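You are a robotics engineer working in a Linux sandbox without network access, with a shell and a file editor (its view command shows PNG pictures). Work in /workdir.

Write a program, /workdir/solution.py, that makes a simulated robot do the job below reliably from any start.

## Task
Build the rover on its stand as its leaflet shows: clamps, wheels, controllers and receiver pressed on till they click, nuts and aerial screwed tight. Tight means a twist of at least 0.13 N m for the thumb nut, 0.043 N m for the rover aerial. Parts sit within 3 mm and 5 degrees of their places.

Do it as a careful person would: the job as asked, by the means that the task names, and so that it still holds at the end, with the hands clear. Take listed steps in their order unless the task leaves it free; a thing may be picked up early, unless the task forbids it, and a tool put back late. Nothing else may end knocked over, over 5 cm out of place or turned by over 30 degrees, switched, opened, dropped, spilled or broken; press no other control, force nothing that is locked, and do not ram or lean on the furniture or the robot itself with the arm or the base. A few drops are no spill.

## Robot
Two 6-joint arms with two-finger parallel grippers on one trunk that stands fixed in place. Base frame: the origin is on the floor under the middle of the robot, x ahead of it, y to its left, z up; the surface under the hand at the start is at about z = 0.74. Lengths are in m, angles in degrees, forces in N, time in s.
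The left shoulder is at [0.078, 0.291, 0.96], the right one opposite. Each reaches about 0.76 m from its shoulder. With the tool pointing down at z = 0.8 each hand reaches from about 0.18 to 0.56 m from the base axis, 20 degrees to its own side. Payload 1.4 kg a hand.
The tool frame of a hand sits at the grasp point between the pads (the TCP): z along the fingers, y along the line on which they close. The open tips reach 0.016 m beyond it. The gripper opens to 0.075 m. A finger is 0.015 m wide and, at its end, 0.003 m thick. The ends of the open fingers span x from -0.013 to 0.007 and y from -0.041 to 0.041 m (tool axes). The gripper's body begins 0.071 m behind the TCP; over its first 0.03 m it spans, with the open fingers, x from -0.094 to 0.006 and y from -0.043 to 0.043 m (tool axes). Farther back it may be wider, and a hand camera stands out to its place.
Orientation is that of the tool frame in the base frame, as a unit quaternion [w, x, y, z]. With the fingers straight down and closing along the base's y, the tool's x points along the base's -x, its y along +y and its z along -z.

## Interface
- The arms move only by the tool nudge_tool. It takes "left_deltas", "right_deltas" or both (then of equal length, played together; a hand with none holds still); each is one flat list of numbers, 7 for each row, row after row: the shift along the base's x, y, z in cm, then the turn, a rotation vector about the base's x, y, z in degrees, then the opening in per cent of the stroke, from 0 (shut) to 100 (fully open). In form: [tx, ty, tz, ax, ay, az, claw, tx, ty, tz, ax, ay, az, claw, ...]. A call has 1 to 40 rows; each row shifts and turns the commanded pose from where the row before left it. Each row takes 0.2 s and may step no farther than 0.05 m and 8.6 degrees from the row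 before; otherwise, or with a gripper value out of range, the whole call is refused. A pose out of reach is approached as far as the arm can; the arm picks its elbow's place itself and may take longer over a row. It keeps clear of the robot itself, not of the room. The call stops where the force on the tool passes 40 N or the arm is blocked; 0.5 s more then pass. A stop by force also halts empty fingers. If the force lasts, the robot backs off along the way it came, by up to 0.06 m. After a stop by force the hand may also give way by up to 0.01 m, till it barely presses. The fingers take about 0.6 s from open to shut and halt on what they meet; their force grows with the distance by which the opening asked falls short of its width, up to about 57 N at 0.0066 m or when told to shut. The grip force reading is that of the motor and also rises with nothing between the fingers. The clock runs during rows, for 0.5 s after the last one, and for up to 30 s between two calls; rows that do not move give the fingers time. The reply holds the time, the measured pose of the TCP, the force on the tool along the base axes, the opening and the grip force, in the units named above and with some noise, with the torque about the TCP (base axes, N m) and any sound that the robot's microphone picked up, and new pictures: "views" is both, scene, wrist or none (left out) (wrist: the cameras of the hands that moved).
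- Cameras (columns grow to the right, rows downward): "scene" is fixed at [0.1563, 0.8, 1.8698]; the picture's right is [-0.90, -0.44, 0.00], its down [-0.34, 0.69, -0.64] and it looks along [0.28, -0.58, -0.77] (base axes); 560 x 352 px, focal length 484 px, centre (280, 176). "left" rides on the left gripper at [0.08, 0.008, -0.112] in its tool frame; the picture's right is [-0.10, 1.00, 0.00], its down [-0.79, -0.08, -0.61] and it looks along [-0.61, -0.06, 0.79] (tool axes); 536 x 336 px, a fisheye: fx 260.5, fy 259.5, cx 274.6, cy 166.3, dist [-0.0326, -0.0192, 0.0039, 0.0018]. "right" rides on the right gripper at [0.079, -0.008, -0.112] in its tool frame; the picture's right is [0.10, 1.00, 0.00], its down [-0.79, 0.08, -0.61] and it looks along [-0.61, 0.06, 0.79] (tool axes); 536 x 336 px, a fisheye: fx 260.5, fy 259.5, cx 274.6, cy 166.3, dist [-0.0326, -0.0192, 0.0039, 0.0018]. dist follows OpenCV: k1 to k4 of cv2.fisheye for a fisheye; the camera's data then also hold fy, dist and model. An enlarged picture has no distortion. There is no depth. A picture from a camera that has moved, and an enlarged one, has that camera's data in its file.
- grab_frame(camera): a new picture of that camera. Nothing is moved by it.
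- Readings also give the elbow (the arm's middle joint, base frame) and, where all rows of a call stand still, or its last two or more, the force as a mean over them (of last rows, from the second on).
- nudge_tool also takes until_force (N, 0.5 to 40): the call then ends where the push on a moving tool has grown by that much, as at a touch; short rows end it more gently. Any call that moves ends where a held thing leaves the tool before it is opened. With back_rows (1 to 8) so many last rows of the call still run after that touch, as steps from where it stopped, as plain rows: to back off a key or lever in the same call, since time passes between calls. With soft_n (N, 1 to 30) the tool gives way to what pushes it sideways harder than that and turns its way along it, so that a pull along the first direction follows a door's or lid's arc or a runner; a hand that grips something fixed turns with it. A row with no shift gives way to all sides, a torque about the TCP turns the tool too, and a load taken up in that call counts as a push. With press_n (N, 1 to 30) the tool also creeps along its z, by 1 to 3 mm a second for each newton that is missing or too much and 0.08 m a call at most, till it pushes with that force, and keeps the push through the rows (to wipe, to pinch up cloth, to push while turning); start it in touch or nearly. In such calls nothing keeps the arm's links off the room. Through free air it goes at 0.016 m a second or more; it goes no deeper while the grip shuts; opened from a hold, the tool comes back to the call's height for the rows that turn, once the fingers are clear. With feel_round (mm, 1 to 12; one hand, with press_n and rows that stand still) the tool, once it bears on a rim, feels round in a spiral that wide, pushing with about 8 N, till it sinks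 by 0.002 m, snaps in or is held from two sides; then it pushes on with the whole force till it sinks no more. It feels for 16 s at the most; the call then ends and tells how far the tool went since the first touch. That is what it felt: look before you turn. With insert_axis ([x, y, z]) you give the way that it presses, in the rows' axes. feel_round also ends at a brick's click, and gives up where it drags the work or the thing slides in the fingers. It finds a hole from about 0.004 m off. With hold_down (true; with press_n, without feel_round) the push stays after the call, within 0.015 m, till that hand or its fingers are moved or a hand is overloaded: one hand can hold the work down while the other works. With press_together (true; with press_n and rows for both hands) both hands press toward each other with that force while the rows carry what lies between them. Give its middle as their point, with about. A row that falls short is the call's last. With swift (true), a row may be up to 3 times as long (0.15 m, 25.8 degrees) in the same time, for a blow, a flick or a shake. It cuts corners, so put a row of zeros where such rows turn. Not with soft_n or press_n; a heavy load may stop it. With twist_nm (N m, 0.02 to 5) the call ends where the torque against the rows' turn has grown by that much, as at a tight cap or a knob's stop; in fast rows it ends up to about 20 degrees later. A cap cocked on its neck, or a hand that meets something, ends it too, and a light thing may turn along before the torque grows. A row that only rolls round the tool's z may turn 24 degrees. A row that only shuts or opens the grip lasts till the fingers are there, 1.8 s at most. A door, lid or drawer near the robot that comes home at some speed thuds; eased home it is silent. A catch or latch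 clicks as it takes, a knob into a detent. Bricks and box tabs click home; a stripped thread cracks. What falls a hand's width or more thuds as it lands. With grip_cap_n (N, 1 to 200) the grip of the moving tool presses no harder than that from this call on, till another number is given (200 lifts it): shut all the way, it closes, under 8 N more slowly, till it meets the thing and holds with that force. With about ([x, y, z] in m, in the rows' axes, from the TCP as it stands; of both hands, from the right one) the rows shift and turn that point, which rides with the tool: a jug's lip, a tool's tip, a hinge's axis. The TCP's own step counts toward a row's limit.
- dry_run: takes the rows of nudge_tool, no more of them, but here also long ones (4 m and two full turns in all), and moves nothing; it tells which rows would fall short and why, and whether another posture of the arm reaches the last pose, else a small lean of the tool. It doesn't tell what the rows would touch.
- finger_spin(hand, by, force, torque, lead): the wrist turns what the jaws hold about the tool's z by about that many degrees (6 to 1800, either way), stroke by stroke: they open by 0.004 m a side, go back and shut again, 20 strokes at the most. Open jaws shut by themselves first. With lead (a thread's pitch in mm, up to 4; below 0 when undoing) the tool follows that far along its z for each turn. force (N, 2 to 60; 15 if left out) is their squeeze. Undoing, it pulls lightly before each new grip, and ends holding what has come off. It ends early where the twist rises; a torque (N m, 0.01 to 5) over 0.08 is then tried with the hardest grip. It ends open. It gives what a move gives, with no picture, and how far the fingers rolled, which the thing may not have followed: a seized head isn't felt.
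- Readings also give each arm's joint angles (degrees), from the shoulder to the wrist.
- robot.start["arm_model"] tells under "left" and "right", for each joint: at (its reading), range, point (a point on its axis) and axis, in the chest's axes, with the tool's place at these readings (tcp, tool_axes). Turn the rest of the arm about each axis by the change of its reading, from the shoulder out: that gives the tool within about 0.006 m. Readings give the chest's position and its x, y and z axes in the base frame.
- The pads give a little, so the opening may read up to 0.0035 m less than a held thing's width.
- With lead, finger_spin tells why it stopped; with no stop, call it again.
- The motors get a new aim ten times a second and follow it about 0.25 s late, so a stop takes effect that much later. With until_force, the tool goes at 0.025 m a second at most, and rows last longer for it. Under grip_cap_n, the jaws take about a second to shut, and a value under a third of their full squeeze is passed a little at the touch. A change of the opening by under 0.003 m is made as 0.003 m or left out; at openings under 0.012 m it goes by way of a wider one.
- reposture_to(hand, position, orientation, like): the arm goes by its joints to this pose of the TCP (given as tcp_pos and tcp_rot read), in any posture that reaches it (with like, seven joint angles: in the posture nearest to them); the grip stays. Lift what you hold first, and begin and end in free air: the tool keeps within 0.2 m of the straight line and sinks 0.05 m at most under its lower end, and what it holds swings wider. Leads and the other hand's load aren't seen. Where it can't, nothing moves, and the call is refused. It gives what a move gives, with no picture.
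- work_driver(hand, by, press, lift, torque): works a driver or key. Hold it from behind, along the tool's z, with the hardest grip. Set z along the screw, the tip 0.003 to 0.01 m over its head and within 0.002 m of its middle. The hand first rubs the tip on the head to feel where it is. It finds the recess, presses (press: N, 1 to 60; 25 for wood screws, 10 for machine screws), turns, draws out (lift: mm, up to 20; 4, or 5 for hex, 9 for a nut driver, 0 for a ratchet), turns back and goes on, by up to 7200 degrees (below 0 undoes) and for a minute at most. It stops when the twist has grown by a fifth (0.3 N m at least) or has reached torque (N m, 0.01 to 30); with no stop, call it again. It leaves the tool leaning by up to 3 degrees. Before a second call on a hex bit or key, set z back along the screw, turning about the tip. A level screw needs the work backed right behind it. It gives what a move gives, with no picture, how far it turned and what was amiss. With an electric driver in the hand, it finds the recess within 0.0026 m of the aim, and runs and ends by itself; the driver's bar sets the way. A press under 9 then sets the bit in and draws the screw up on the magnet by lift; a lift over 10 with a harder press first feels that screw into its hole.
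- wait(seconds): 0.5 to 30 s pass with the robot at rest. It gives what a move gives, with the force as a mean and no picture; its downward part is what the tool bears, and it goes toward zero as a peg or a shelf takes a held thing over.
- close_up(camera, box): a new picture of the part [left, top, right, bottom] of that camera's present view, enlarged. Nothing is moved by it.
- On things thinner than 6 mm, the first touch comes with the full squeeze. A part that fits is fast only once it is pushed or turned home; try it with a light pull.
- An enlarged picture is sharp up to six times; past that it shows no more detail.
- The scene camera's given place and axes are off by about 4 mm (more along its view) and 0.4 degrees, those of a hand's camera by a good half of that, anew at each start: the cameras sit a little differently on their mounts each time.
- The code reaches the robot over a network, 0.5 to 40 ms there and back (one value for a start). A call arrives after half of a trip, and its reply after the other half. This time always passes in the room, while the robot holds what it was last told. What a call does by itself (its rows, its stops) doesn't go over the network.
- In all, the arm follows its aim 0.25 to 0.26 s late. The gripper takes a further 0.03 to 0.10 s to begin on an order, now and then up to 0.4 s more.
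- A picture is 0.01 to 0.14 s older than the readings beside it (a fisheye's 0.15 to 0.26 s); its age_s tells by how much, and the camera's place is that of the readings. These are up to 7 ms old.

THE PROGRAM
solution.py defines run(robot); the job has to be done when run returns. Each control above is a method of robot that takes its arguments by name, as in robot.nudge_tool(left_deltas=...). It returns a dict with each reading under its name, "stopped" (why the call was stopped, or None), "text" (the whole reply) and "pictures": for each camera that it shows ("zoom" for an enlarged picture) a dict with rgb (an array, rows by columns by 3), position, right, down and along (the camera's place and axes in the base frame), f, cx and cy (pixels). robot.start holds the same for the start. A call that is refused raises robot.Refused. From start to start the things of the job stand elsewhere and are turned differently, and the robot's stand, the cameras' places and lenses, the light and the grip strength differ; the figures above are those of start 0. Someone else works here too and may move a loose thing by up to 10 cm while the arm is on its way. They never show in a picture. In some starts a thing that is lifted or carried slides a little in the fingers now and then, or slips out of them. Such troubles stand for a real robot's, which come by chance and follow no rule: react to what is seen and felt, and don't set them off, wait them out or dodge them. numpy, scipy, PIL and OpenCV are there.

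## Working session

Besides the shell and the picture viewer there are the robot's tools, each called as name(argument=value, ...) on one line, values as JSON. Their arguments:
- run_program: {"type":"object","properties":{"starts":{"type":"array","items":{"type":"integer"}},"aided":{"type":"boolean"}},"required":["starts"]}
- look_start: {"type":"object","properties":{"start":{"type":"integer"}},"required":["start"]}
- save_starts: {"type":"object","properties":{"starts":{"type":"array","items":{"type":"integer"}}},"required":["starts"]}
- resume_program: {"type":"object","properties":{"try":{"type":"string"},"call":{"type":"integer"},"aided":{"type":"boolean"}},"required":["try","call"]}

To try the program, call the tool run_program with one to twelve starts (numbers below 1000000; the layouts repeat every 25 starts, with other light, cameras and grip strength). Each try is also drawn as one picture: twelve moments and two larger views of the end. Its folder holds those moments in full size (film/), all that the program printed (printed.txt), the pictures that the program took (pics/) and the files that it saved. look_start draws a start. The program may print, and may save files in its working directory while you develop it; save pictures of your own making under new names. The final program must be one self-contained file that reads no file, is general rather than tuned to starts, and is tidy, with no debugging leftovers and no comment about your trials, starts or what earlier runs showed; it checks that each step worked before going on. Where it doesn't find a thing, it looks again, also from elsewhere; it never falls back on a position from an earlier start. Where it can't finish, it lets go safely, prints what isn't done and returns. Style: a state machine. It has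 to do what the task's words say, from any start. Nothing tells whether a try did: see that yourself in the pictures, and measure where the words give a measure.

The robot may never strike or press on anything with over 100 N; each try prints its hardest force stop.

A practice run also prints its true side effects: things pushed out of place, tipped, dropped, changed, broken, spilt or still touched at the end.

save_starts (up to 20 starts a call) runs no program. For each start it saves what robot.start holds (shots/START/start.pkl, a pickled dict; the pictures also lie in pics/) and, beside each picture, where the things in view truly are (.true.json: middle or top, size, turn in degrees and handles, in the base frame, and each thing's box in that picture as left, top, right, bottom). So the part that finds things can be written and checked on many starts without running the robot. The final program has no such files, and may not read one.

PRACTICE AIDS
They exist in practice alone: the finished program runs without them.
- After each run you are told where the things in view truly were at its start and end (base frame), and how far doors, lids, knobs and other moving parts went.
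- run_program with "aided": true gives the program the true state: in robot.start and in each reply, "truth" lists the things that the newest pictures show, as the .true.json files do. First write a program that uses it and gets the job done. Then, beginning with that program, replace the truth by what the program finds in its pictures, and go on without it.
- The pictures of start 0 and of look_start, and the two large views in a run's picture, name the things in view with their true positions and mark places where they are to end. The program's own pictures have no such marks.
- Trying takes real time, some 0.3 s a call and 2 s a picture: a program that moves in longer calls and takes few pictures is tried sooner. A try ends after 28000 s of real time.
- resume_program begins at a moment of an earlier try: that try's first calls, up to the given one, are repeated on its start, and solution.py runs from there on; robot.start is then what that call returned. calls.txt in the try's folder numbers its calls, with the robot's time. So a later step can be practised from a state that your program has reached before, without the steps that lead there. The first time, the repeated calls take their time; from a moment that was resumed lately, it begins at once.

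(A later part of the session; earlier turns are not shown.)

```bash
cd /workdir; ls; wc -l src/*.py dev/*.py; ls runs | tail -20
```

```text
dev
pics
runs
shots
solution.py
src
start0
   154 src/a_geometry.py
   126 src/b_models.py
   266 src/c_vision.py
   237 src/d_arms.py
   165 src/e_world.py
   185 src/f_plan.py
   200 src/g_job.py
   288 src/h_skills.py
    15 dev/cal1.py
    32 dev/cal2.py
    22 dev/cal3.py
    12 dev/cal4.py
    28 dev/cal5.py
    20 dev/cal6.py
    19 dev/cal7.py
    12 dev/cov.py
    11 dev/cov2.py
    39 dev/cov3.py
    13 dev/cov4.py
    11 dev/d2.py
    12 dev/d3.py
    16 dev/det.py
    22 dev/dv.py
    55 dev/ex.py
     9 dev/fr.py
    46 dev/harness.py
    39 dev/kin.py
     4 dev/m.py
    26 dev/m_ch.py
    72 dev/meas.py
    36 dev/plan.py
    75 dev/s_015.py
    28 dev/s_motor.py
    17 dev/sheet.py
     9 dev/showdet.py
    15 dev/st.py
     8 dev/stiff.py
    10 dev/t1.py
    10 dev/t2.py
   121 dev/vis.py
    13 dev/w3.py
    12 dev/w4.py
    16 dev/why.py
    19 dev/why2.py
  2545 total
010_start8
010_start9
011_start10
011_start3
011_start5
012_start3
013_start3
013_start5
013_start8
013_start9
014_start5
015_start2
015_start3
015_start4
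015_start5
015_start8
015_start9
016_start3
016_start4
016_start9
```

```bash
cd /workdir; cat src/a_geometry.py src/d_arms.py
```

```text
"""Builds the rover on its stand, step by step as its leaflet shows.

The arms read their own pose some degrees off, so everything is guided by sight: solid models of the parts
are fitted to the edges in enlarged pictures, and each sight of the chassis improves the arms' calibration.
Poses are 4 x 4 matrices in metres; angles are in degrees; the models are written in millimetres.
"""
import functools
import itertools
from types import SimpleNamespace

import cv2
import numpy as np
from scipy.spatial import cKDTree
from scipy.spatial.transform import Rotation

MM = 0.001
UP = np.array([0.0, 0.0, 1.0])
TABLE = 0.74
STAND = 0.0325
SIDE = {'left': 1, 'right': -1}


# ---------------------------------------------------------------- poses

def rx(a):
    c, s = np.cos(np.radians(a)), np.sin(np.radians(a))
    return np.array([[1, 0, 0], [0, c, -s], [0, s, c]])


def ry(a):
    c, s = np.cos(np.radians(a)), np.sin(np.radians(a))
    return np.array([[c, 0, s], [0, 1, 0], [-s, 0, c]])


def rz(a):
    c, s = np.cos(np.radians(a)), np.sin(np.radians(a))
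    return np.array([[c, -s, 0], [s, c, 0], [0, 0, 1]])


def pose(R=None, p=(0, 0, 0)):
    M = np.eye(4)
    M[:3, 3] = p
    if R is not None:
        M[:3, :3] = R
    return M


def shift(x=0.0, y=0.0, z=0.0):
    """A pure shift, given in millimetres."""
    return pose(None, np.array([x, y, z]) * MM)


def inv(M):
    return pose(M[:3, :3].T, -M[:3, :3].T @ M[:3, 3])


def move(M, points):
    return points @ M[:3, :3].T + M[:3, 3]


def turn_vector(R):
    return np.degrees(Rotation.from_matrix(R).as_rotvec())


def turn_matrix(v):
    return cv2.Rodrigues(np.radians(np.asarray(v, float)))[0]


def small_pose(x):
    """The pose of six numbers: a turn in degrees and a shift in millimetres."""
    return pose(turn_matrix(x[:3]), np.asarray(x[3:]) * MM)


def six_numbers(M):
    return np.r_[turn_vector(M[:3, :3]), M[:3, 3] / MM]


def carry_over(M):
    """Takes the six numbers of a small motion from the frame M to the frame that M is given in."""
    R = M[:3, :3]
    return np.block([[R, np.zeros((3, 3))], [np.cross(M[:3, 3] / MM, R.T).T * np.pi / 180, R]])


def doubt(sigmas, frame=np.eye(4)):
    """The covariance of six independent errors that are given in the axes of frame."""
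    A = carry_over(frame) * np.asarray(sigmas, float)
    return A @ A.T


def level(M):
    """The frame at M's origin with the base's axes, as seen from M."""
    return inv(M) @ pose(None, M[:3, 3])


def heading(v):
    return np.degrees(np.arctan2(v[1], v[0]))


def wrap(a):
    return (a + 180) % 360 - 180


def tool_axes(yaw, lean, side=0.0):
    """Fingers down and camera behind, leaned outward about the closing line, then sideways, then turned."""
    return rz(yaw) @ ry(-lean) @ rx(side) @ np.diag([-1.0, 1.0, -1.0])


# ---------------------------------------------------------------- the arm's kinematics

UPPER, FORE, ELBOW_STEP, WRIST, HAND, CRANK = 0.264, 0.245, 0.06, 0.074, 0.1657, 0.044
LOW = np.array([-75.0, -88, 22, -88, 2, -118])
HIGH = np.array([75.0, 118, 150, 88, 178, 118])


def shoulder(hand):
    return np.array([0.06, 0.3 * SIDE[hand], 0.96])


def links(hand, q):
    """The frames after each joint, and last the TCP."""
    s = SIDE[hand]
    steps = [pose(rz(-s * q[0]), shoulder(hand)), pose(ry(q[1]), (0.02, 0, 0)), pose(ry(q[2]), (0, 0, UPPER)),
             pose(ry(q[3]), (-ELBOW_STEP, 0, FORE)), pose(rx(-s * (q[4] - 90)), (0, 0, WRIST)), pose(rz(-s * q[5])),
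             pose(None, (CRANK, 0, HAND))]
    return list(itertools.accumulate(steps, np.matmul))


def forward(hand, q):
    return links(hand, q)[-1]


def inverse(hand, M):
    """The joint angles for a TCP pose, or for a stack of them. Out of reach, the elbow comes out straight."""
    s, x, z = SIDE[hand], M[..., :3, 0].T, M[..., :3, 2].T
    w = (M[..., :3, 3] - shoulder(hand)).T - HAND * z - CRANK * x
    yaw = np.arctan2(w[1], w[0])
    (x_out, x_side), (z_out, z_side) = ((np.cos(yaw) * v[0] + np.sin(yaw) * v[1],
                                         np.cos(yaw) * v[1] - np.sin(yaw) * v[0]) for v in (x, z))
    pitch, swing = np.arctan2(z_out, z[2]) % (2 * np.pi), np.arcsin(np.clip(z_side, -1, 1))
    roll = np.arctan2(np.cos(swing) * x_side - np.sin(swing) * (np.sin(pitch) * x_out + np.cos(pitch) * x[2]),
                      np.cos(pitch) * x_out - np.sin(pitch) * x[2])
    out, up = np.hypot(w[0], w[1]) - 0.02 - WRIST * np.sin(pitch), w[2] - WRIST * np.cos(pitch)
    fore = np.hypot(FORE, ELBOW_STEP)
    bend = np.arccos(np.clip((out ** 2 + up ** 2 - UPPER ** 2 - fore ** 2) / (2 * UPPER * fore), -1, 1))
    lift = np.arctan2(out, up) - np.arctan2(fore * np.sin(bend), UPPER + fore * np.cos(bend))
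    elbow = bend + np.arctan2(ELBOW_STEP, FORE)
    return np.degrees([-s * yaw, lift, elbow, pitch - lift - elbow, np.pi / 2 + s * swing, -s * roll]).T


def joint_motions(hand, q, frame):
    """For each joint (a column), the six numbers of the motion that one degree gives, in the axes of frame."""
    s, back = -SIDE[hand], inv(frame)
    return np.array([sign * carry_over(back @ link)[:, axis]
                     for link, axis, sign in zip(links(hand, q), (2, 1, 1, 1, 0, 2), (s, 1, 1, 1, s, s))]).T
from c_vision import *  #dev


# ---------------------------------------------------------------- the arms and their calibration

STROKE = 0.075
PLAY = 0.11
HOME = np.array([0, 10, 90, 80, 90, 0.0])
LAG = np.array([0.08, 0.25, 0.35, 0.3, 0.2, 0.1])
STIFFNESS = np.array([1.4, 1.4, 1.4, 0.175, 0.175, 0.175])


class Trouble(Exception):
    """A step did not come off as planned."""


def steps_between(A, B, length, angle):
    """Poses on the straight way from A to B, at most that many metres and degrees apart."""
    way, turn = B[:3, 3] - A[:3, 3], turn_vector(B[:3, :3] @ A[:3, :3].T)
    n = int(max(np.linalg.norm(way) / length, np.linalg.norm(turn) / angle)) + 1
    return [pose(turn_matrix(turn * k / n) @ A[:3, :3], A[:3, 3] + way * k / n) for k in range(1, n + 1)]


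def gap(A, B):
    """The turn (degrees) and the shift (millimetres) from A to B, along the base's axes."""
    return np.r_[turn_vector(B[:3, :3] @ A[:3, :3].T), (B[:3, 3] - A[:3, 3]) / MM]


def beyond(M, x):
    """The pose whose gap from M is x."""
    return pose(turn_matrix(x[:3]) @ M[:3, :3], M[:3, 3] + x[3:] * MM)


class Arm:
    """One arm. 'read' and 'aim' are poses as the robot counts them; all others are true poses."""

    def __init__(self, hand, robot):
        self.hand, self.robot = hand, robot
        self.calibration, self.play, self.yaw = Calibration(hand), 0.0, None
        self.claw, self.load, self.heard = 100.0, None, ''
        self.lens = {k: robot.start['pictures'][hand][k] for k in ('f', 'cx', 'cy')}
        self.update(robot.start)
        self.aim, self.other = self.read, None
        self.mount = inv(self.read) @ camera_pose(robot.start['pictures'][hand])

    def update(self, reply):
        w, x, y, z = reply[self.hand + '_tcp_rot']
        self.read = pose(Rotation.from_quat([x, y, z, w]).as_matrix(), reply[self.hand + '_tcp_pos'])
        self.q = np.delete(np.array(reply[self.hand + '_joint angles'], float), 2)
        self.width = reply[self.hand + '_grip_width']
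        self.force = np.array(reply.get(self.hand + '_mean force', reply[self.hand + '_wrist_force']), float)
        self.torque = np.array(reply[self.hand + '_torque'], float)
        yaw = inverse(self.hand, self.read)[0]
        self.play = float(np.clip(self.play - (yaw - (self.yaw or yaw)), -PLAY, PLAY))
        self.yaw = yaw

    @property
    def pose(self):
        return self.calibration.tool(self)

    def joints(self, M):
        """The joint readings at which the tool truly stands at a pose, or at each of a stack of poses."""
        base, tool = self.calibration.ends()
        return inverse(self.hand, inv(base) @ M @ inv(tool)) - self.calibration.offsets(self.play)

    def at(self, q):
        base, tool = self.calibration.ends()
        return base @ forward(self.hand, q + self.calibration.offsets(self.play)) @ tool

    def as_read(self, M):
        return forward(self.hand, self.joints(M))

    def room(self, M):
        """How many degrees the joints keep from their ends at a pose, or at a stack of poses; below 0 is out of reach."""
        q = self.joints(M)
        return np.minimum(np.minimum(q - LOW, HIGH - q).min(-1), q[..., 2] + self.calibration.x[2] - LOW[2])

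    def send(self, aims, still=0, **options):
        """Plays aims as rows, then stands still; returns why the call was stopped, if it was."""
        rows = []
        for M in aims:
            for step in steps_between(self.aim, M, 0.048, 8.4):
                x = gap(self.aim, step)
                rows.append([*(x[3:] / 10), *x[:3], self.claw])
                self.aim = step
        rows += [[0, 0, 0, 0, 0, 0, self.claw]] * still
        for i in range(0, len(rows), 40):
            deltas = {self.hand + '_deltas': [float(v) for row in rows[i:i + 40] for v in row]}
            self.reply = self.robot.nudge_tool(**deltas, **options)
            self.update(self.reply)
            self.heard += str(self.reply.get('sound') or '')
            if self.reply['stopped']:
                self.other.update(self.reply)
                self.aim, self.other.aim = self.read, self.other.read
                return self.reply['stopped']
        return None

    def follow(self, poses, still=0, **options):
        stopped = self.send([self.as_read(M) for M in poses], still, **options)
        if stopped:
            raise Trouble(f'the {self.hand} arm {stopped}')

    def led(self, start, poses):
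        """Aims for a way through poses, with each joint led by as much as its friction holds it back."""
        q = self.joints(np.array([start, *poses]))
        ways = np.diff(q, axis=0)
        return [forward(self.hand, a) for a in q[1:] + LAG * np.tanh(ways * len(ways) / 0.08)]

    def line(self, M, step=0.012, still=1, **options):
        stopped = self.send(self.led(self.pose, steps_between(self.pose, M, step, 400 * step)), still, **options)
        if stopped:
            raise Trouble(f'the {self.hand} arm {stopped}')

    def settle(self, M, slack=(0.6, 0.6, 0.6, 0.5, 0.5, 0.8), point=np.eye(4), tries=6):
        """Works against the joints' friction until a frame on the tool rests within slack of where M puts it."""
        for i in range(tries):
            if (np.abs(gap(self.pose @ point, M @ point)) < slack).all():
                break
            goal = self.joints(M)
            miss, lead = goal - self.joints(self.pose), inverse(self.hand, self.aim) - inverse(self.hand, self.read)
            sign = np.sign(miss)
            lead = np.where(np.abs(miss) > 0.1 * LAG + 0.015, sign * np.clip(sign * lead, 0.8 * LAG, 4 * LAG),
                            np.clip(lead, -0.4 * LAG, 0.4 * LAG) - miss)
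            if self.send([forward(self.hand, goal + lead)], 1):
                break
        return gap(self.pose @ point, M @ point)

    def pushing(self, M, force, point=None, twist=0.0):
        """The aim that makes the soft joints, held at M, press with force (N) at point and twist about the vertical."""
        q, at = self.joints(M), inv(self.calibration.ends()[0]) @ pose(None, M[:3, 3] if point is None else point)
        motions = joint_motions(self.hand, q + self.calibration.offsets(self.play), at)
        torques = motions[3:].T @ np.asarray(force, float) * MM * 180 / np.pi + motions[2] * twist
        return forward(self.hand, q + torques / STIFFNESS)

    def resync(self):
        """Sets the aim to the reading, after a call that has moved the aim by itself."""
        x, y, z, w = Rotation.from_matrix(self.read[:3, :3]).as_quat()
        self.aim = self.read
        self.update(self.robot.reposture_to(hand=self.hand, position=self.aim[:3, 3].tolist(), orientation=[w, x, y, z],
                                            like=np.insert(self.q, 2, 0).tolist()))

    def lean_on(self, M, force, point, twist=0.0, steps=2, still=1):
        """Leans, held at the tool pose M, with a force at a point."""
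        way = gap(self.aim, self.pushing(M, force, point, twist))
        return self.send([beyond(self.aim, way * k / steps) for k in range(1, steps + 1)], still)

    def press(self, M, point, way):
        """Presses against the direction way, ever harder, until something clicks; tells whether it did."""
        self.heard = ''
        for force in (4, 9, 14, 19, 24, 29, 34):
            stopped = self.lean_on(M, -force * way, point, steps=3, still=2)
            off = gap(M, self.pose)[3:]
            say('     press', force, gap(M, self.pose), self.force)  #dev
            if stopped or 'click' in self.heard or np.linalg.norm(np.cross(off, way)) > 6:
                break
        self.lean_on(M, -1.0 * way, point, steps=4)
        return 'click' in self.heard

    def open_to(self, width, still=2, **options):
        self.claw = float(np.clip(100 * width / STROKE, 0, 100))
        return self.send([], still, **options)

    def look(self, centre, radius):
        """An enlarged picture of the ball of that radius round a point."""
        p = move(inv(self.pose @ self.calibration.mount @ self.mount), np.asarray(centre, float))
        angle, half = np.arctan2(np.hypot(p[0], p[1]), p[2]), self.lens['f'] * np.arctan(radius / np.linalg.norm(p))
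        uv = self.lens['f'] * angle * (1 - 0.04 * angle ** 2) * p[:2] / (np.hypot(p[0], p[1]) + 1e-9)
        half = np.clip(half, 42, 166)
        uv = np.clip(uv + (self.lens['cx'], self.lens['cy']), half, np.array([536, 336]) - half)
        reply = self.robot.close_up(camera=self.hand, box=[int(v) for v in (*(uv - half), *(uv + half))])
        view = view_of(reply['pictures']['zoom'])
        view.arm, view.q, view.play, view.read, view.width = self, self.q, self.play, self.read, self.width
        view.local = inv(self.read) @ view.pose
        view.pose, view.tool = self.calibration.camera(view), inv(self.calibration.mount @ view.local)
        return view


class Calibration:
    """What one arm misreads: six joint offsets, its base's pose, a turn of its camera and a shift of its tool."""

    def __init__(self, hand):
        self.hand, self.sights, self.x, self.camera_shift = hand, [], np.zeros(18), np.zeros(3)
        self.pivot, hidden = pose(None, forward(hand, HOME)[:3, 3]), np.eye(18)
        hidden[9:12, :6] = -joint_motions(hand, HOME, self.pivot)[3:]
        spread = hidden * [1, 0.8, 0.8, 3.5, 2.5, 3, 0.7, 0.7, 0.05, 10, 10, 5, 0.25, 0.25, 0.25, 1, 1, 2]
        self.covariance = spread @ spread.T
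        self.prior = np.linalg.inv(self.covariance)

    def offsets(self, play):
        return self.x[:6] + np.r_[play, np.zeros(5)]

    def ends(self):
        """The errors of base and tool, as motions."""
        return self.pivot @ small_pose(self.x[6:12]) @ inv(self.pivot), shift(*self.x[15:])

    @property
    def mount(self):
        """The camera's error, as a motion in the tool's frame."""
        return pose(turn_matrix(self.x[12:15])) @ pose(None, self.camera_shift)

    def tool(self, state):
        """The true pose that goes with a reading."""
        base, tool = self.ends()
        return base @ forward(self.hand, state.q + self.offsets(state.play)) @ inv(forward(self.hand, state.q)) @ state.read @ tool

    def camera(self, view):
        return self.tool(view) @ self.mount @ view.local

    def slopes(self, view, frame):
        """How a thing at frame seems to move in the view for each number, and the noise that no number explains."""
        tool = inv(frame) @ self.tool(view)
        J = -np.c_[joint_motions(self.hand, view.q + self.offsets(view.play), inv(self.ends()[0]) @ frame),
                   carry_over(inv(frame) @ self.pivot), carry_over(tool)]
        return J, 0.003 * np.outer(J[:, 0], J[:, 0]) + doubt([0.06, 0.06, 0.06, 0.3, 0.3, 0.3], tool)

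    def doubt(self, view, frame):
        """The covariance of where the view shows a thing that stands at frame."""
        J, noise = self.slopes(view, frame)
        return J @ self.covariance @ J.T + noise

    def add(self, view, frame, fit):
        """Learns from the sight of a thing whose place is known."""
        sight = SimpleNamespace(q=view.q, play=view.play, read=view.read, local=view.local, frame=frame, pose=fit.pose,
                                covariance=np.linalg.inv(fit.information + 1e-3 * np.eye(6)))
        self.sights = self.sights[:8] + self.sights[8:][-14:] + [sight]
        for _ in range(3 if len(self.sights) < 8 else 1):
            information, pull = self.prior.copy(), -self.prior @ self.x
            for sight in self.sights:
                J, noise = self.slopes(sight, sight.frame)
                miss = six_numbers(inv(sight.frame) @ self.camera(sight) @ sight.pose)
                noise = noise + sight.covariance
                odd = miss @ np.linalg.solve(noise + J @ self.covariance @ J.T, miss)
                weight = np.linalg.inv(noise) / max(1.0, odd / 15)
                information += J.T @ weight @ J
                pull += J.T @ weight @ miss
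            self.covariance = np.linalg.inv(information)
            self.x = self.x + self.covariance @ pull
```

```bash
cd /workdir; cat src/b_models.py src/c_vision.py
```

```text
from a_geometry import *  #dev


# ---------------------------------------------------------------- solid models

class Solid:
    """A convex body between two matching polygons. An unseen one only hides and blocks."""

    def __init__(self, lower, upper, paint, seen=True):
        lower, upper = np.array(lower, float) * MM, np.array(upper, float) * MM
        n = len(lower)
        i = np.arange(n)
        j = (i + 1) % n
        self.corners = np.vstack([lower, upper])
        self.centre = self.corners.mean(0)
        self.radius = np.linalg.norm(self.corners - self.centre, axis=1).max()
        caps = [np.cross(p - p.mean(0), p[j] - p.mean(0)).sum(0) for p in (lower, upper)]
        normals = np.vstack([caps, np.cross(upper[j] - lower, upper - lower[j])])
        normals /= np.linalg.norm(normals, axis=1)[:, None]
        anchors = np.vstack([lower[0], upper[0], lower])
        self.normals = normals * np.sign(((anchors - self.centre) * normals).sum(1))[:, None]
        self.offsets = (anchors * self.normals).sum(1)
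        self.edges = np.vstack([np.c_[i, j, 0 * i, 2 + i], np.c_[n + i, n + j, 0 * i + 1, 2 + i],
                                np.c_[j, n + j, 2 + i, 2 + j]])
        self.sharp = (normals[self.edges[:, 2]] * normals[self.edges[:, 3]]).sum(1) ** 2 < 0.72
        self.paint, self.seen = paint, seen

    def moved(self, M):
        return Solid(*np.split(move(M, self.corners) / MM, 2), self.paint, self.seen)


def span(half, at=0.0):
    return at - half, at + half


def taper(lower, upper, zs, paint, seen=True):
    """A body between two upright rectangles, each given as (xs, ys)."""
    rings = [[(xs[0], ys[0], z), (xs[1], ys[0], z), (xs[1], ys[1], z), (xs[0], ys[1], z)]
             for (xs, ys), z in zip((lower, upper), zs)]
    return Solid(*rings, paint, seen)


def box(xs, ys, zs, paint, seen=True):
    return taper((xs, ys), (xs, ys), zs, paint, seen)


def rod(radii, zs, paint, x=0.0, sides=24, seen=True):
    a = np.arange(sides) * 2 * np.pi / sides
    rings = [np.c_[x + r * np.cos(a), r * np.sin(a), 0 * a + z] for r, z in zip(np.broadcast_to(radii, 2), zs)]
    return Solid(*rings, paint, seen)


def fence(x, inner, outer, zs, paint, y=0.0):
    return ([box(span(outer[0], x), (y + s * inner[1], y + s * outer[1]), zs, paint) for s in (-1, 1)]
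            + [box((x + s * inner[0], x + s * outer[0]), span(outer[1], y), zs, paint) for s in (-1, 1)])


AXLE, POST, POST_TOP, STUD_TOP, SOCKET_TOP = 62.1, 43.55, 33.2, 44.9, 20.35
DECK_FLOOR, MAST, MAST_FOOT, MAST_TOP = 3.0, 72.8, 8.2, 14.7


def chassis_model():
    solids = [box(span(91.8), span(52.07), (-2.6, 0), 'dark'), box((-92, -88.3), span(51.9), (0, 6.4), 'orange'),
              *fence(0, (35.5, 18), (37.7, 20.2), (0, 5.4), 'dark')]
    for s in (-1, 1):
        wall = (s * 49.3, s * 52.07)
        solids += [box(span(AXLE - 4.6), wall, (0, 15.6), 'dark'),
                   *fence(s * AXLE, (7.46, 3.1), (10.04, 6.04), (0, SOCKET_TOP), 'dark'),
                   rod(4.55, (0, POST_TOP), 'brass', s * POST, 6),
                   rod(2.5, (POST_TOP, STUD_TOP - 1.5), 'steel', s * POST),
                   rod((2.5, 1.5), (STUD_TOP - 1.5, STUD_TOP), 'steel', s * POST),
                   box(span(25.9), (s * 52.7, s * 59.9), (-32.5, 4.7), 'wood'),
                   box((s * 92.2, s * 98.4), span(16.9), (-32.5, 4.7), 'wood')]
        for e in (-1, 1):
            solids += [box((e * (AXLE + 4.6), e * 88), wall, (0, 15.6), 'dark'),
                       box(span(4.6, e * AXLE), wall, (0, 5), 'dark')]
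            solids += [box((e * AXLE + k * 10.43, e * AXLE + k * 13), (s * 6.5, s * 49.3), (0, 7), 'dark')
                       for k in (-1, 1)]
    return solids


MODELS = {
    'chassis': chassis_model(),
    'motor': [rod((9, 10), (-28.5, -27.5), 'black'), rod(10, (-27.5, -24.7), 'black'), rod(10, (-24.7, -19.6), 'steel'),
              rod(10, (-19.6, -9.7), 'red'), rod(10, (-9.7, -3.6), 'steel'),
              box(span(9.85), span(9.85), (-3.6, 12.6), 'brass'), rod(3.5, (12.6, 18), 'brass'),
              rod(2.5, (18, 27), 'steel'), rod((2.5, 1.5), (27, 28.5), 'steel')],
    'clamp': [box(span(37.9), span(7.85), (0, 8.4), 'orange'), box(span(3), span(7.2), (-11, 0), 'orange'),
              taper((span(1.9), span(6)), (span(3), span(7.2)), (-12, -11), 'orange')],
    'wheel': [rod(27.2, span(10), 'black', sides=48), rod(19.4, span(10.05), 'yellow', sides=36)],
    'battery': [box(span(34.9), span(17.4), (0, 18.7), 'blue')],
    'deck': [box(span(88), span(26.05), (0, DECK_FLOOR), 'blue'),
             *[box(span(88), (s * 23.8, s * 26.05), (DECK_FLOOR, 9.45), 'blue') for s in (-1, 1)],
             *fence(15.7, (10.9, 15.9), (13.1, 18.05), (DECK_FLOOR, 7.4), 'blue'),
             *fence(-15.3, (10.9, 15.9), (13.1, 18.05), (DECK_FLOOR, 7.4), 'blue'),
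             *fence(-71.4, (10.9, 17.4), (13.1, 19.55), (DECK_FLOOR, 7.4), 'blue'),
             *[rod(3, (0.01, DECK_FLOOR + 0.01), 'hole', s * POST) for s in (-1, 1)],
             rod(6.5, (DECK_FLOOR, MAST_FOOT), 'brass', MAST, 6), rod(2.5, (MAST_FOOT, MAST_TOP - 1.5), 'steel', MAST),
             rod((2.5, 1.5), (MAST_TOP - 1.5, MAST_TOP), 'steel', MAST)],
    'nut': [rod(9.8, (0.5, 12.5), 'red'), rod(2.85, (1, 12.52), 'hole')],
    'controller': [box(span(15.45), span(10.7), (0, 7.1), 'red'), box(span(13.45), span(9.8), (7.1, 8.7), 'steel'),
                   *[box(span(0.47, 3.71 * k), span(9.8), (8.7, 16.4), 'steel') for k in np.arange(-3.5, 4)]],
    'receiver': [box(span(17), span(10.75), (0, 12.3), 'dark'), box((-15, 6), span(8.9), (12.3, 12.32), 'white')],
    'aerial': [rod(6.1, (0, 25), 'black'), rod((6.1, 4.3), (25, 30), 'black'), rod((4.3, 3.5), (30, 81), 'black'),
               rod((3.5, 2), (81, 83), 'black')],
    'holder': [box(span(20), span(20), (0, 2.7), 'wood'), *fence(0, (7.8, 7.8), (12.2, 12.2), (2.7, 13.9), 'wood')],
    'rack': [box((-33, 139), span(48), (0, 5), 'wood'), *fence(73, (8.3, 4.4), (15, 11), (5, 16.7), 'wood'),
             rod(2.2, (5, 14), 'wood', 122, 8),
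             *[s for y in (-26, 26) for s in fence(0, (22, 11.5), (25.5, 15), (5, 10), 'wood', y)]],
}
CONTENTS = {'rack': [('wheel', pose(rx(-90), (0, y * MM, 32.3 * MM))) for y in (-26, 26)],
            'holder': [('aerial', shift(z=2.7))]}

FINGER = [((-5.6, 6), (0, 2.8), 16), ((-22, 6), (0, 6.4), -5.5), ((-40.5, 6), (0.85, 15.8), -30),
          ((-94, 6), (3, 27), -70)]
PALM = [box((-100, 6.5), span(45), (-102, -70), 'finger', False),
        box((-100, -14), span(30), (-200, -102), 'finger', False),
        box((-14, 80), span(14), (-136, -124), 'finger', False),
        box(span(14, 84), span(22), (-132, -104), 'finger', False)]


@functools.lru_cache(64)
def fingers(width, paint='finger'):
    """The two fingers in the tool's frame, at an opening given in metres."""
    sides = [[((xs, [s * (y + width / MM / 2) for y in ys]), z) for xs, ys, z in FINGER] for s in (-1, 1)]
    return [taper(a[0], b[0], (a[1], b[1]), paint, b[1] > -40) for rings in sides for a, b in zip(rings, rings[1:])]
from b_models import *  #dev


# ---------------------------------------------------------------- seeing

HUES = {'red': (0, 14, 0.27, 0.45), 'orange': (23, 7, 0.48, 0.6), 'wood': (32, 10, 0.15, 0.25),
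        'brass': (48, 12, 0.18, 0.3), 'yellow': (48, 10, 0.3, 0.5), 'blue': (216, 16, 0.18, 0.3)}
PAINTS = list(HUES) + ['dark', 'black', 'white']
DIRECTIONS = 8


def ramp(x, low, high):
    return np.clip((x - low) / (high - low), 0, 1)


def camera_pose(picture):
    u, _, w = np.linalg.svd(np.array([picture['right'], picture['down'], picture['along']], float).T)
    return pose(u @ w, picture['position'])


def table_colour(rgb):
    """The colour of the bare table: that of the bright and nearly grey part of a picture."""
    pixels = rgb[::4, ::4].reshape(-1, 3).astype(float) + 1
    greyish = pixels[pixels.min(1) > 0.62 * pixels.max(1)]
    pixels = greyish if len(greyish) > 50 else pixels
    level = pixels.sum(1)
    return np.median(pixels[level >= 0.7 * np.percentile(level, 85)], axis=0)


class View:
    """A picture without distortion, with the maps that models are matched against."""

    def __init__(self, rgb, f, centre, place, grey=None):
        self.rgb, self.f, self.centre, self.pose = np.asarray(rgb), f, np.array(centre, float), place
        self.size = np.array(self.rgb.shape[1::-1])
        self.smooth = cv2.GaussianBlur(self.rgb.astype(np.float32), (0, 0), 0.8)
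        self.tone = np.sqrt(self.smooth + 4)
        self.grey = table_colour(self.rgb) if grey is None else grey
        self.layers = {}

    def pixel(self, points):
        return self.f * points[..., :2] / np.maximum(points[..., 2:], 1e-3) + self.centre

    def ray(self, uv):
        xy = (np.asarray(uv, float) - self.centre) / self.f
        return np.concatenate([xy, np.ones_like(xy[..., :1])], -1)

    def inside(self, uv, margin=4):
        return (uv > margin).all(-1) & (uv < self.size - 1 - margin).all(-1)

    def crop(self, uv, half):
        low = np.maximum(uv - half, 0).astype(int)
        u, v = (slice(a, int(b + half) + 1) for a, b in zip(low, uv))
        return View(self.rgb[v, u], self.f, self.centre - low, self.pose, self.grey)

    def ground(self, uv, height):
        """Where the rays of pixels meet a level plane."""
        rays = self.ray(uv) @ self.pose[:3, :3].T
        return self.pose[:3, 3] + rays * (height - self.pose[2, 3]) / np.minimum(rays[..., 2:], -1e-3)

    def paints(self):
        """For each paint, how much each pixel looks like it (0 to 1)."""
        if 'paints' not in self.layers:
            hue, sat, val = cv2.split(cv2.cvtColor(self.smooth / self.grey.astype(np.float32), cv2.COLOR_RGB2HSV))
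            maps = [ramp(np.abs(wrap(hue - h)), 1.6 * w, 0.8 * w) * ramp(sat, pale, full) * ramp(val, 0.1, 0.2)
                    for h, w, pale, full in HUES.values()]
            plain = ramp(sat, 0.55, 0.35)
            maps += [ramp(val, 0.8, 0.6) * plain, ramp(val, 0.7, 0.45) * plain, ramp(val, 0.8, 1) * ramp(sat, 0.3, 0.15)]
            self.layers['paints'] = np.array(maps, np.float32)
        return self.layers['paints']

    def busy(self):
        """Where the picture is not the bare table."""
        if 'busy' not in self.layers:
            small = cv2.resize(self.rgb, None, fx=0.125, fy=0.125, interpolation=cv2.INTER_AREA)
            ground = cv2.resize(cv2.medianBlur(small, 41), tuple(self.size)).astype(np.float32) + 5
            ratio = (self.smooth + 5) / ground
            self.layers['busy'] = (ratio.max(2) > 1.2) | (ratio.min(2) < 0.66) | (np.ptp(ratio, axis=2) > 0.17)
        return self.layers['busy']

    def maps(self, cell):
        """Edge strength by direction, then the paints, all shrunk to cells of that many pixels."""
        if cell not in self.layers:
            def shrink(image):
                return cv2.resize(image, None, fx=1 / cell, fy=1 / cell, interpolation=cv2.INTER_AREA)
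            tone = cv2.GaussianBlur(self.tone, (0, 0), 0.25 * cell + 0.3)
            gx, gy = cv2.Sobel(tone, -1, 1, 0) / 4, cv2.Sobel(tone, -1, 0, 1) / 4
            xx, xy, yy = (gx * gx).sum(2), (gx * gy).sum(2), (gy * gy).sum(2)
            angles = np.arange(DIRECTIONS) * np.pi / DIRECTIONS
            power = [xx * np.cos(a) ** 2 + yy * np.sin(a) ** 2 + xy * np.sin(2 * a) for a in angles]
            edges = [(2 * p - xx - yy) / (xx + yy + 0.2) for p in power]
            edges = [cv2.GaussianBlur(shrink(np.maximum(e, -0.3).astype(np.float32)), (0, 0), 0.7) for e in edges]
            self.layers[cell] = np.array(edges + [shrink(p) for p in self.paints()])
        return self.layers[cell]


def view_of(picture):
    return View(picture['rgb'], picture['f'], (picture['cx'], picture['cy']), camera_pose(picture))


def cast(bodies, rays):
    """Depth, normal and paint where camera rays (z = 1) first meet bodies: (solids, pose in the camera)."""
    depth, normal, paint = np.full(len(rays), 9.0), np.zeros((len(rays), 3)), np.full(len(rays), '', 'U8')
    unit = rays / np.linalg.norm(rays, axis=1)[:, None]
    for solids, M in bodies:
        eye, local = inv(M)[:3, 3], rays @ M[:3, :3]
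        for s in solids:
            c = move(M, s.centre)
            near = np.nonzero(c @ c - (unit @ c) ** 2 < s.radius ** 2)[0]
            if len(near):
                slope = local[near] @ s.normals.T
                t = (s.offsets - s.normals @ eye) / np.where(np.abs(slope) < 1e-12, 1e-12, slope)
                enter = np.where(slope < 0, t, -np.inf)
                face, first = enter.argmax(1), enter.max(1)
                hit = (first < np.where(slope >= 0, t, np.inf).min(1)) & (first > 0) & (first < depth[near] - 1e-6)
                k = near[hit]
                depth[k], normal[k], paint[k] = first[hit], s.normals[face[hit]] @ M[:3, :3].T, s.paint
    return depth, normal, paint


def across(view, M, points, tangents):
    """The pixels of edge points and the unit normals of their edges in the picture."""
    uv = view.pixel(move(M, points))
    along = view.pixel(move(M, points + 1e-4 * tangents)) - uv
    return uv, along[:, ::-1] * (1, -1) / (np.linalg.norm(along, axis=1)[:, None] + 1e-12)


def outline(view, solids, M, others=(), count=500):
    """Points on the model's visible edges and the edges' directions, in the model's frame."""
    eye = inv(M)[:3, 3]
    ends = []
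    for s in solids:
        if s.seen:
            front = s.normals @ eye > s.offsets
            one, two = front[s.edges[:, 2]], front[s.edges[:, 3]]
            ends.append(s.corners[s.edges[(one != two) | (one & s.sharp), :2]])
    A, B = np.vstack(ends).transpose(1, 0, 2)
    length = np.clip(np.linalg.norm(view.pixel(move(M, B)) - view.pixel(move(M, A)), axis=1), 1e-6, 1000)
    total = np.cumsum(length)
    marks = np.arange(0.5, total[-1], max(3.0, total[-1] / (3 * count)))
    e = np.searchsorted(total, marks)
    points = B[e] + ((total[e] - marks) / length[e])[:, None] * (A - B)[e]
    tangents = (B - A)[e] / np.linalg.norm((B - A)[e], axis=1)[:, None]
    uv, normal = across(view, M, points, tangents)
    z = move(M, points)[:, 2]
    keep = view.inside(uv) & (z > 0.02)
    points, tangents, uv, normal, z = points[keep], tangents[keep], uv[keep], normal[keep], z[keep]
    hits = cast([(solids, M), *others], view.ray(np.vstack([uv, uv - normal, uv + normal])))
    depth, facing, paint = (a.reshape((3, len(points)) + a.shape[1:]) for a in hits)
    differ = ((np.abs(depth[1] - depth[2]) > 12 * z / view.f) | ((facing[1] * facing[2]).sum(1) < 0.85)
              | (paint[1] != paint[2]))
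    keep = (depth[0] > z - 0.2 * MM) & differ & (paint[1:] != 'finger').all(0)
    return points[keep], tangents[keep]


def patches(view, solids, M, others=(), count=150):
    """Points spread over the model's visible painted faces (in its frame), and the number of their paint."""
    uv = view.pixel(move(M, np.vstack([s.corners for s in solids])))
    low, high = np.clip(uv.min(0), 0, view.size), np.clip(uv.max(0), 0, view.size)
    step = max(np.sqrt(np.prod(high - low) / (2.5 * count)), 1.0)
    grid = np.stack(np.meshgrid(*[np.arange(a, b + 1, step) for a, b in zip(low, high)]), -1).reshape(-1, 2)
    rays = view.ray(grid)
    depth, _, paint = cast([(solids, M)], rays)
    keep = np.isin(paint, PAINTS) & (depth < cast(others, rays)[0])
    return move(inv(M), rays[keep] * depth[keep, None]), np.array([PAINTS.index(p) for p in paint[keep]], int)


def paint_match(view, solids, M, others=()):
    """How well the picture has the model's paints where the model is (0 to 1); small patches count extra."""
    points, paint = patches(view, solids, M, others, 400)
    if len(points) < 5:
        return 0.0
    u, v = np.clip(np.round(view.pixel(move(M, points))), 0, view.size - 1).astype(int).T
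    return float(np.average(view.paints()[paint, v, u], weights=np.bincount(paint)[paint] ** -0.6))


def find_edges(view, uv, normal, reach):
    """The offset along each normal to the likeliest edge within reach (pixels), and that edge's strength."""
    steps = np.arange(-np.ceil(reach) - 2, np.ceil(reach) + 2.5)
    along = normal[:, ::-1] * (1, -1)
    grid = (uv[:, None, None] + normal[:, None, None] * steps[:, None, None]
            + along[:, None, None] * np.arange(-3, 3.1, 1.5)[:, None])
    profile = cv2.remap(view.tone, grid.reshape(len(uv), -1, 2).astype(np.float32), None, cv2.INTER_LINEAR,
                        borderMode=cv2.BORDER_REPLICATE).reshape(grid.shape[:3] + (3,)).mean(2)
    g = np.linalg.norm(profile[:, 2:] - profile[:, :-2], axis=2)
    peak = (g[:, 1:-1] >= g[:, :-2]) & (g[:, 1:-1] >= g[:, 2:])
    k = (peak * np.minimum(g[:, 1:-1], 1.5) * np.exp(-(steps[2:-2] / reach) ** 2)).argmax(1)
    i = np.arange(len(uv))
    a, b, c = g[i, k], g[i, k + 1], g[i, k + 2]
    return steps[k + 2] + np.clip(0.5 * (a - c) / np.minimum(a - 2 * b + c, -1e-6), -1, 1), b * peak[i, k]


class Fit:
    """A model's pose in the camera, what the edges tell about it, and the share of them that was found."""

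    def __init__(self, M, information=None, found=0.0, surprise=0.0):
        self.pose, self.information, self.found, self.surprise = M, information, found, surprise

    def merit(self):
        return self.found - 0.004 * self.surprise


def snap(view, solids, M, guess, covariance, others=(), reaches=(6, 5, 4, 3, 3, 2, 2)):
    """Pulls a model from the pose M onto the picture's edges, held by the guess and its covariance."""
    prior = np.linalg.inv(covariance)
    for i, reach in enumerate(reaches):
        if i in (0, len(reaches) - 3):
            points, tangents = outline(view, solids, M, others)
            if len(points) < 12:
                return Fit(M)
        uv, normal = across(view, M, points, tangents)
        offset, strength = find_edges(view, uv, normal, reach)
        p = move(M, points)
        slope = np.c_[normal, -(normal * p[:, :2]).sum(1) / p[:, 2]] @ M[:3, :3] * (view.f / p[:, 2:])
        J = np.c_[np.cross(points, slope) * np.pi / 180, slope * MM]
        noise = np.hypot(0.4, 0.12 * MM * view.f / p[:, 2]) * np.sqrt(max(1.0, len(p) / 80))
        weight = np.minimum(strength / 0.6, 1) ** 2 / (1 + (2.5 * offset / reach) ** 2) ** 2 / noise ** 2
        information = J.T @ (J * weight[:, None])
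        away = six_numbers(inv(guess) @ M)
        M = M @ small_pose(np.linalg.solve(information + prior, J.T @ (weight * offset) - prior @ away))
    close = np.abs(offset) < np.maximum(1.0, 0.25 * MM * view.f / p[:, 2])
    return Fit(M, information, float(np.mean(close & (strength > 0.25))), float(away @ prior @ away))


def slide(view, M, edges, faces, cell, reach):
    """The best shift (pixels) within reach of a model's edges and paints over the picture, and its score."""
    maps = view.maps(cell)
    uv, normal = across(view, M, *edges)
    direction = np.round(np.arctan2(normal[:, 1], normal[:, 0]) / np.pi * DIRECTIONS).astype(int) % DIRECTIONS
    layer = np.r_[direction, DIRECTIONS + faces[1]]
    weight = np.r_[np.full(len(uv), 1 / max(len(uv), 1)), np.full(len(faces[1]), 0.4 / max(len(faces[1]), 1))]
    u, v = np.round((np.vstack([uv, view.pixel(move(M, faces[0]))]) + 0.5) / cell - 0.5).astype(int).T
    steps = np.arange(-int(reach / cell) - 1, int(reach / cell) + 2)
    rows = np.clip(v[:, None] + steps, 0, maps.shape[1] - 1)
    columns = np.clip(u[:, None] + steps, 0, maps.shape[2] - 1)
    score = np.tensordot(weight, maps[layer[:, None, None], rows[:, :, None], columns[:, None, :]], 1)
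    score -= 0.04 * (steps[:, None] ** 2 + steps ** 2) / steps[-1] ** 2
    j, i = np.unravel_index(score.argmax(), score.shape)
    return np.array([steps[i], steps[j]]) * cell, score[j, i]


def locate(view, solids, guess, covariance, others=(), tries=60):
    """Finds a model near a guess of its pose in the camera: a wide search first, then the best finds are snapped."""
    edges = outline(view, solids, guess, others, 150)
    if len(edges[0]) < 12:
        return Fit(guess)
    faces = patches(view, solids, guess, others, 80)
    middle = edges[0].mean(0)
    draws = np.random.default_rng(0).multivariate_normal(np.zeros(6), covariance, tries, method='eigh')
    poses = [guess] + [guess @ small_pose(x) for x in draws]
    home = view.pixel(move(guess, middle))
    reach = 2.6 * np.std([view.pixel(move(M, middle)) - home for M in poses], axis=0).max() + 4
    cell = int(np.clip(reach / 14, 2, 6))

    def centred(M, target):
        p = move(M, middle)
        return pose(None, view.ray(target) * p[2] - p) @ M

    finds = []
    for M in poses:
        step, score = slide(view, centred(M, home), edges, faces, cell, reach)
        finds.append((score, centred(M, home + step)))
    finds.sort(key=lambda f: -f[0])
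    reaches = (3 * cell + 2, 2 * cell + 2, 2 * cell, 5, 4, 3, 3, 2, 2)
    best = max((snap(view, solids, M, guess, covariance, others, reaches) for _, M in finds[:5]), key=Fit.merit)
    return max([best, snap(view, solids, best.pose, guess, covariance, others)], key=Fit.merit)
```

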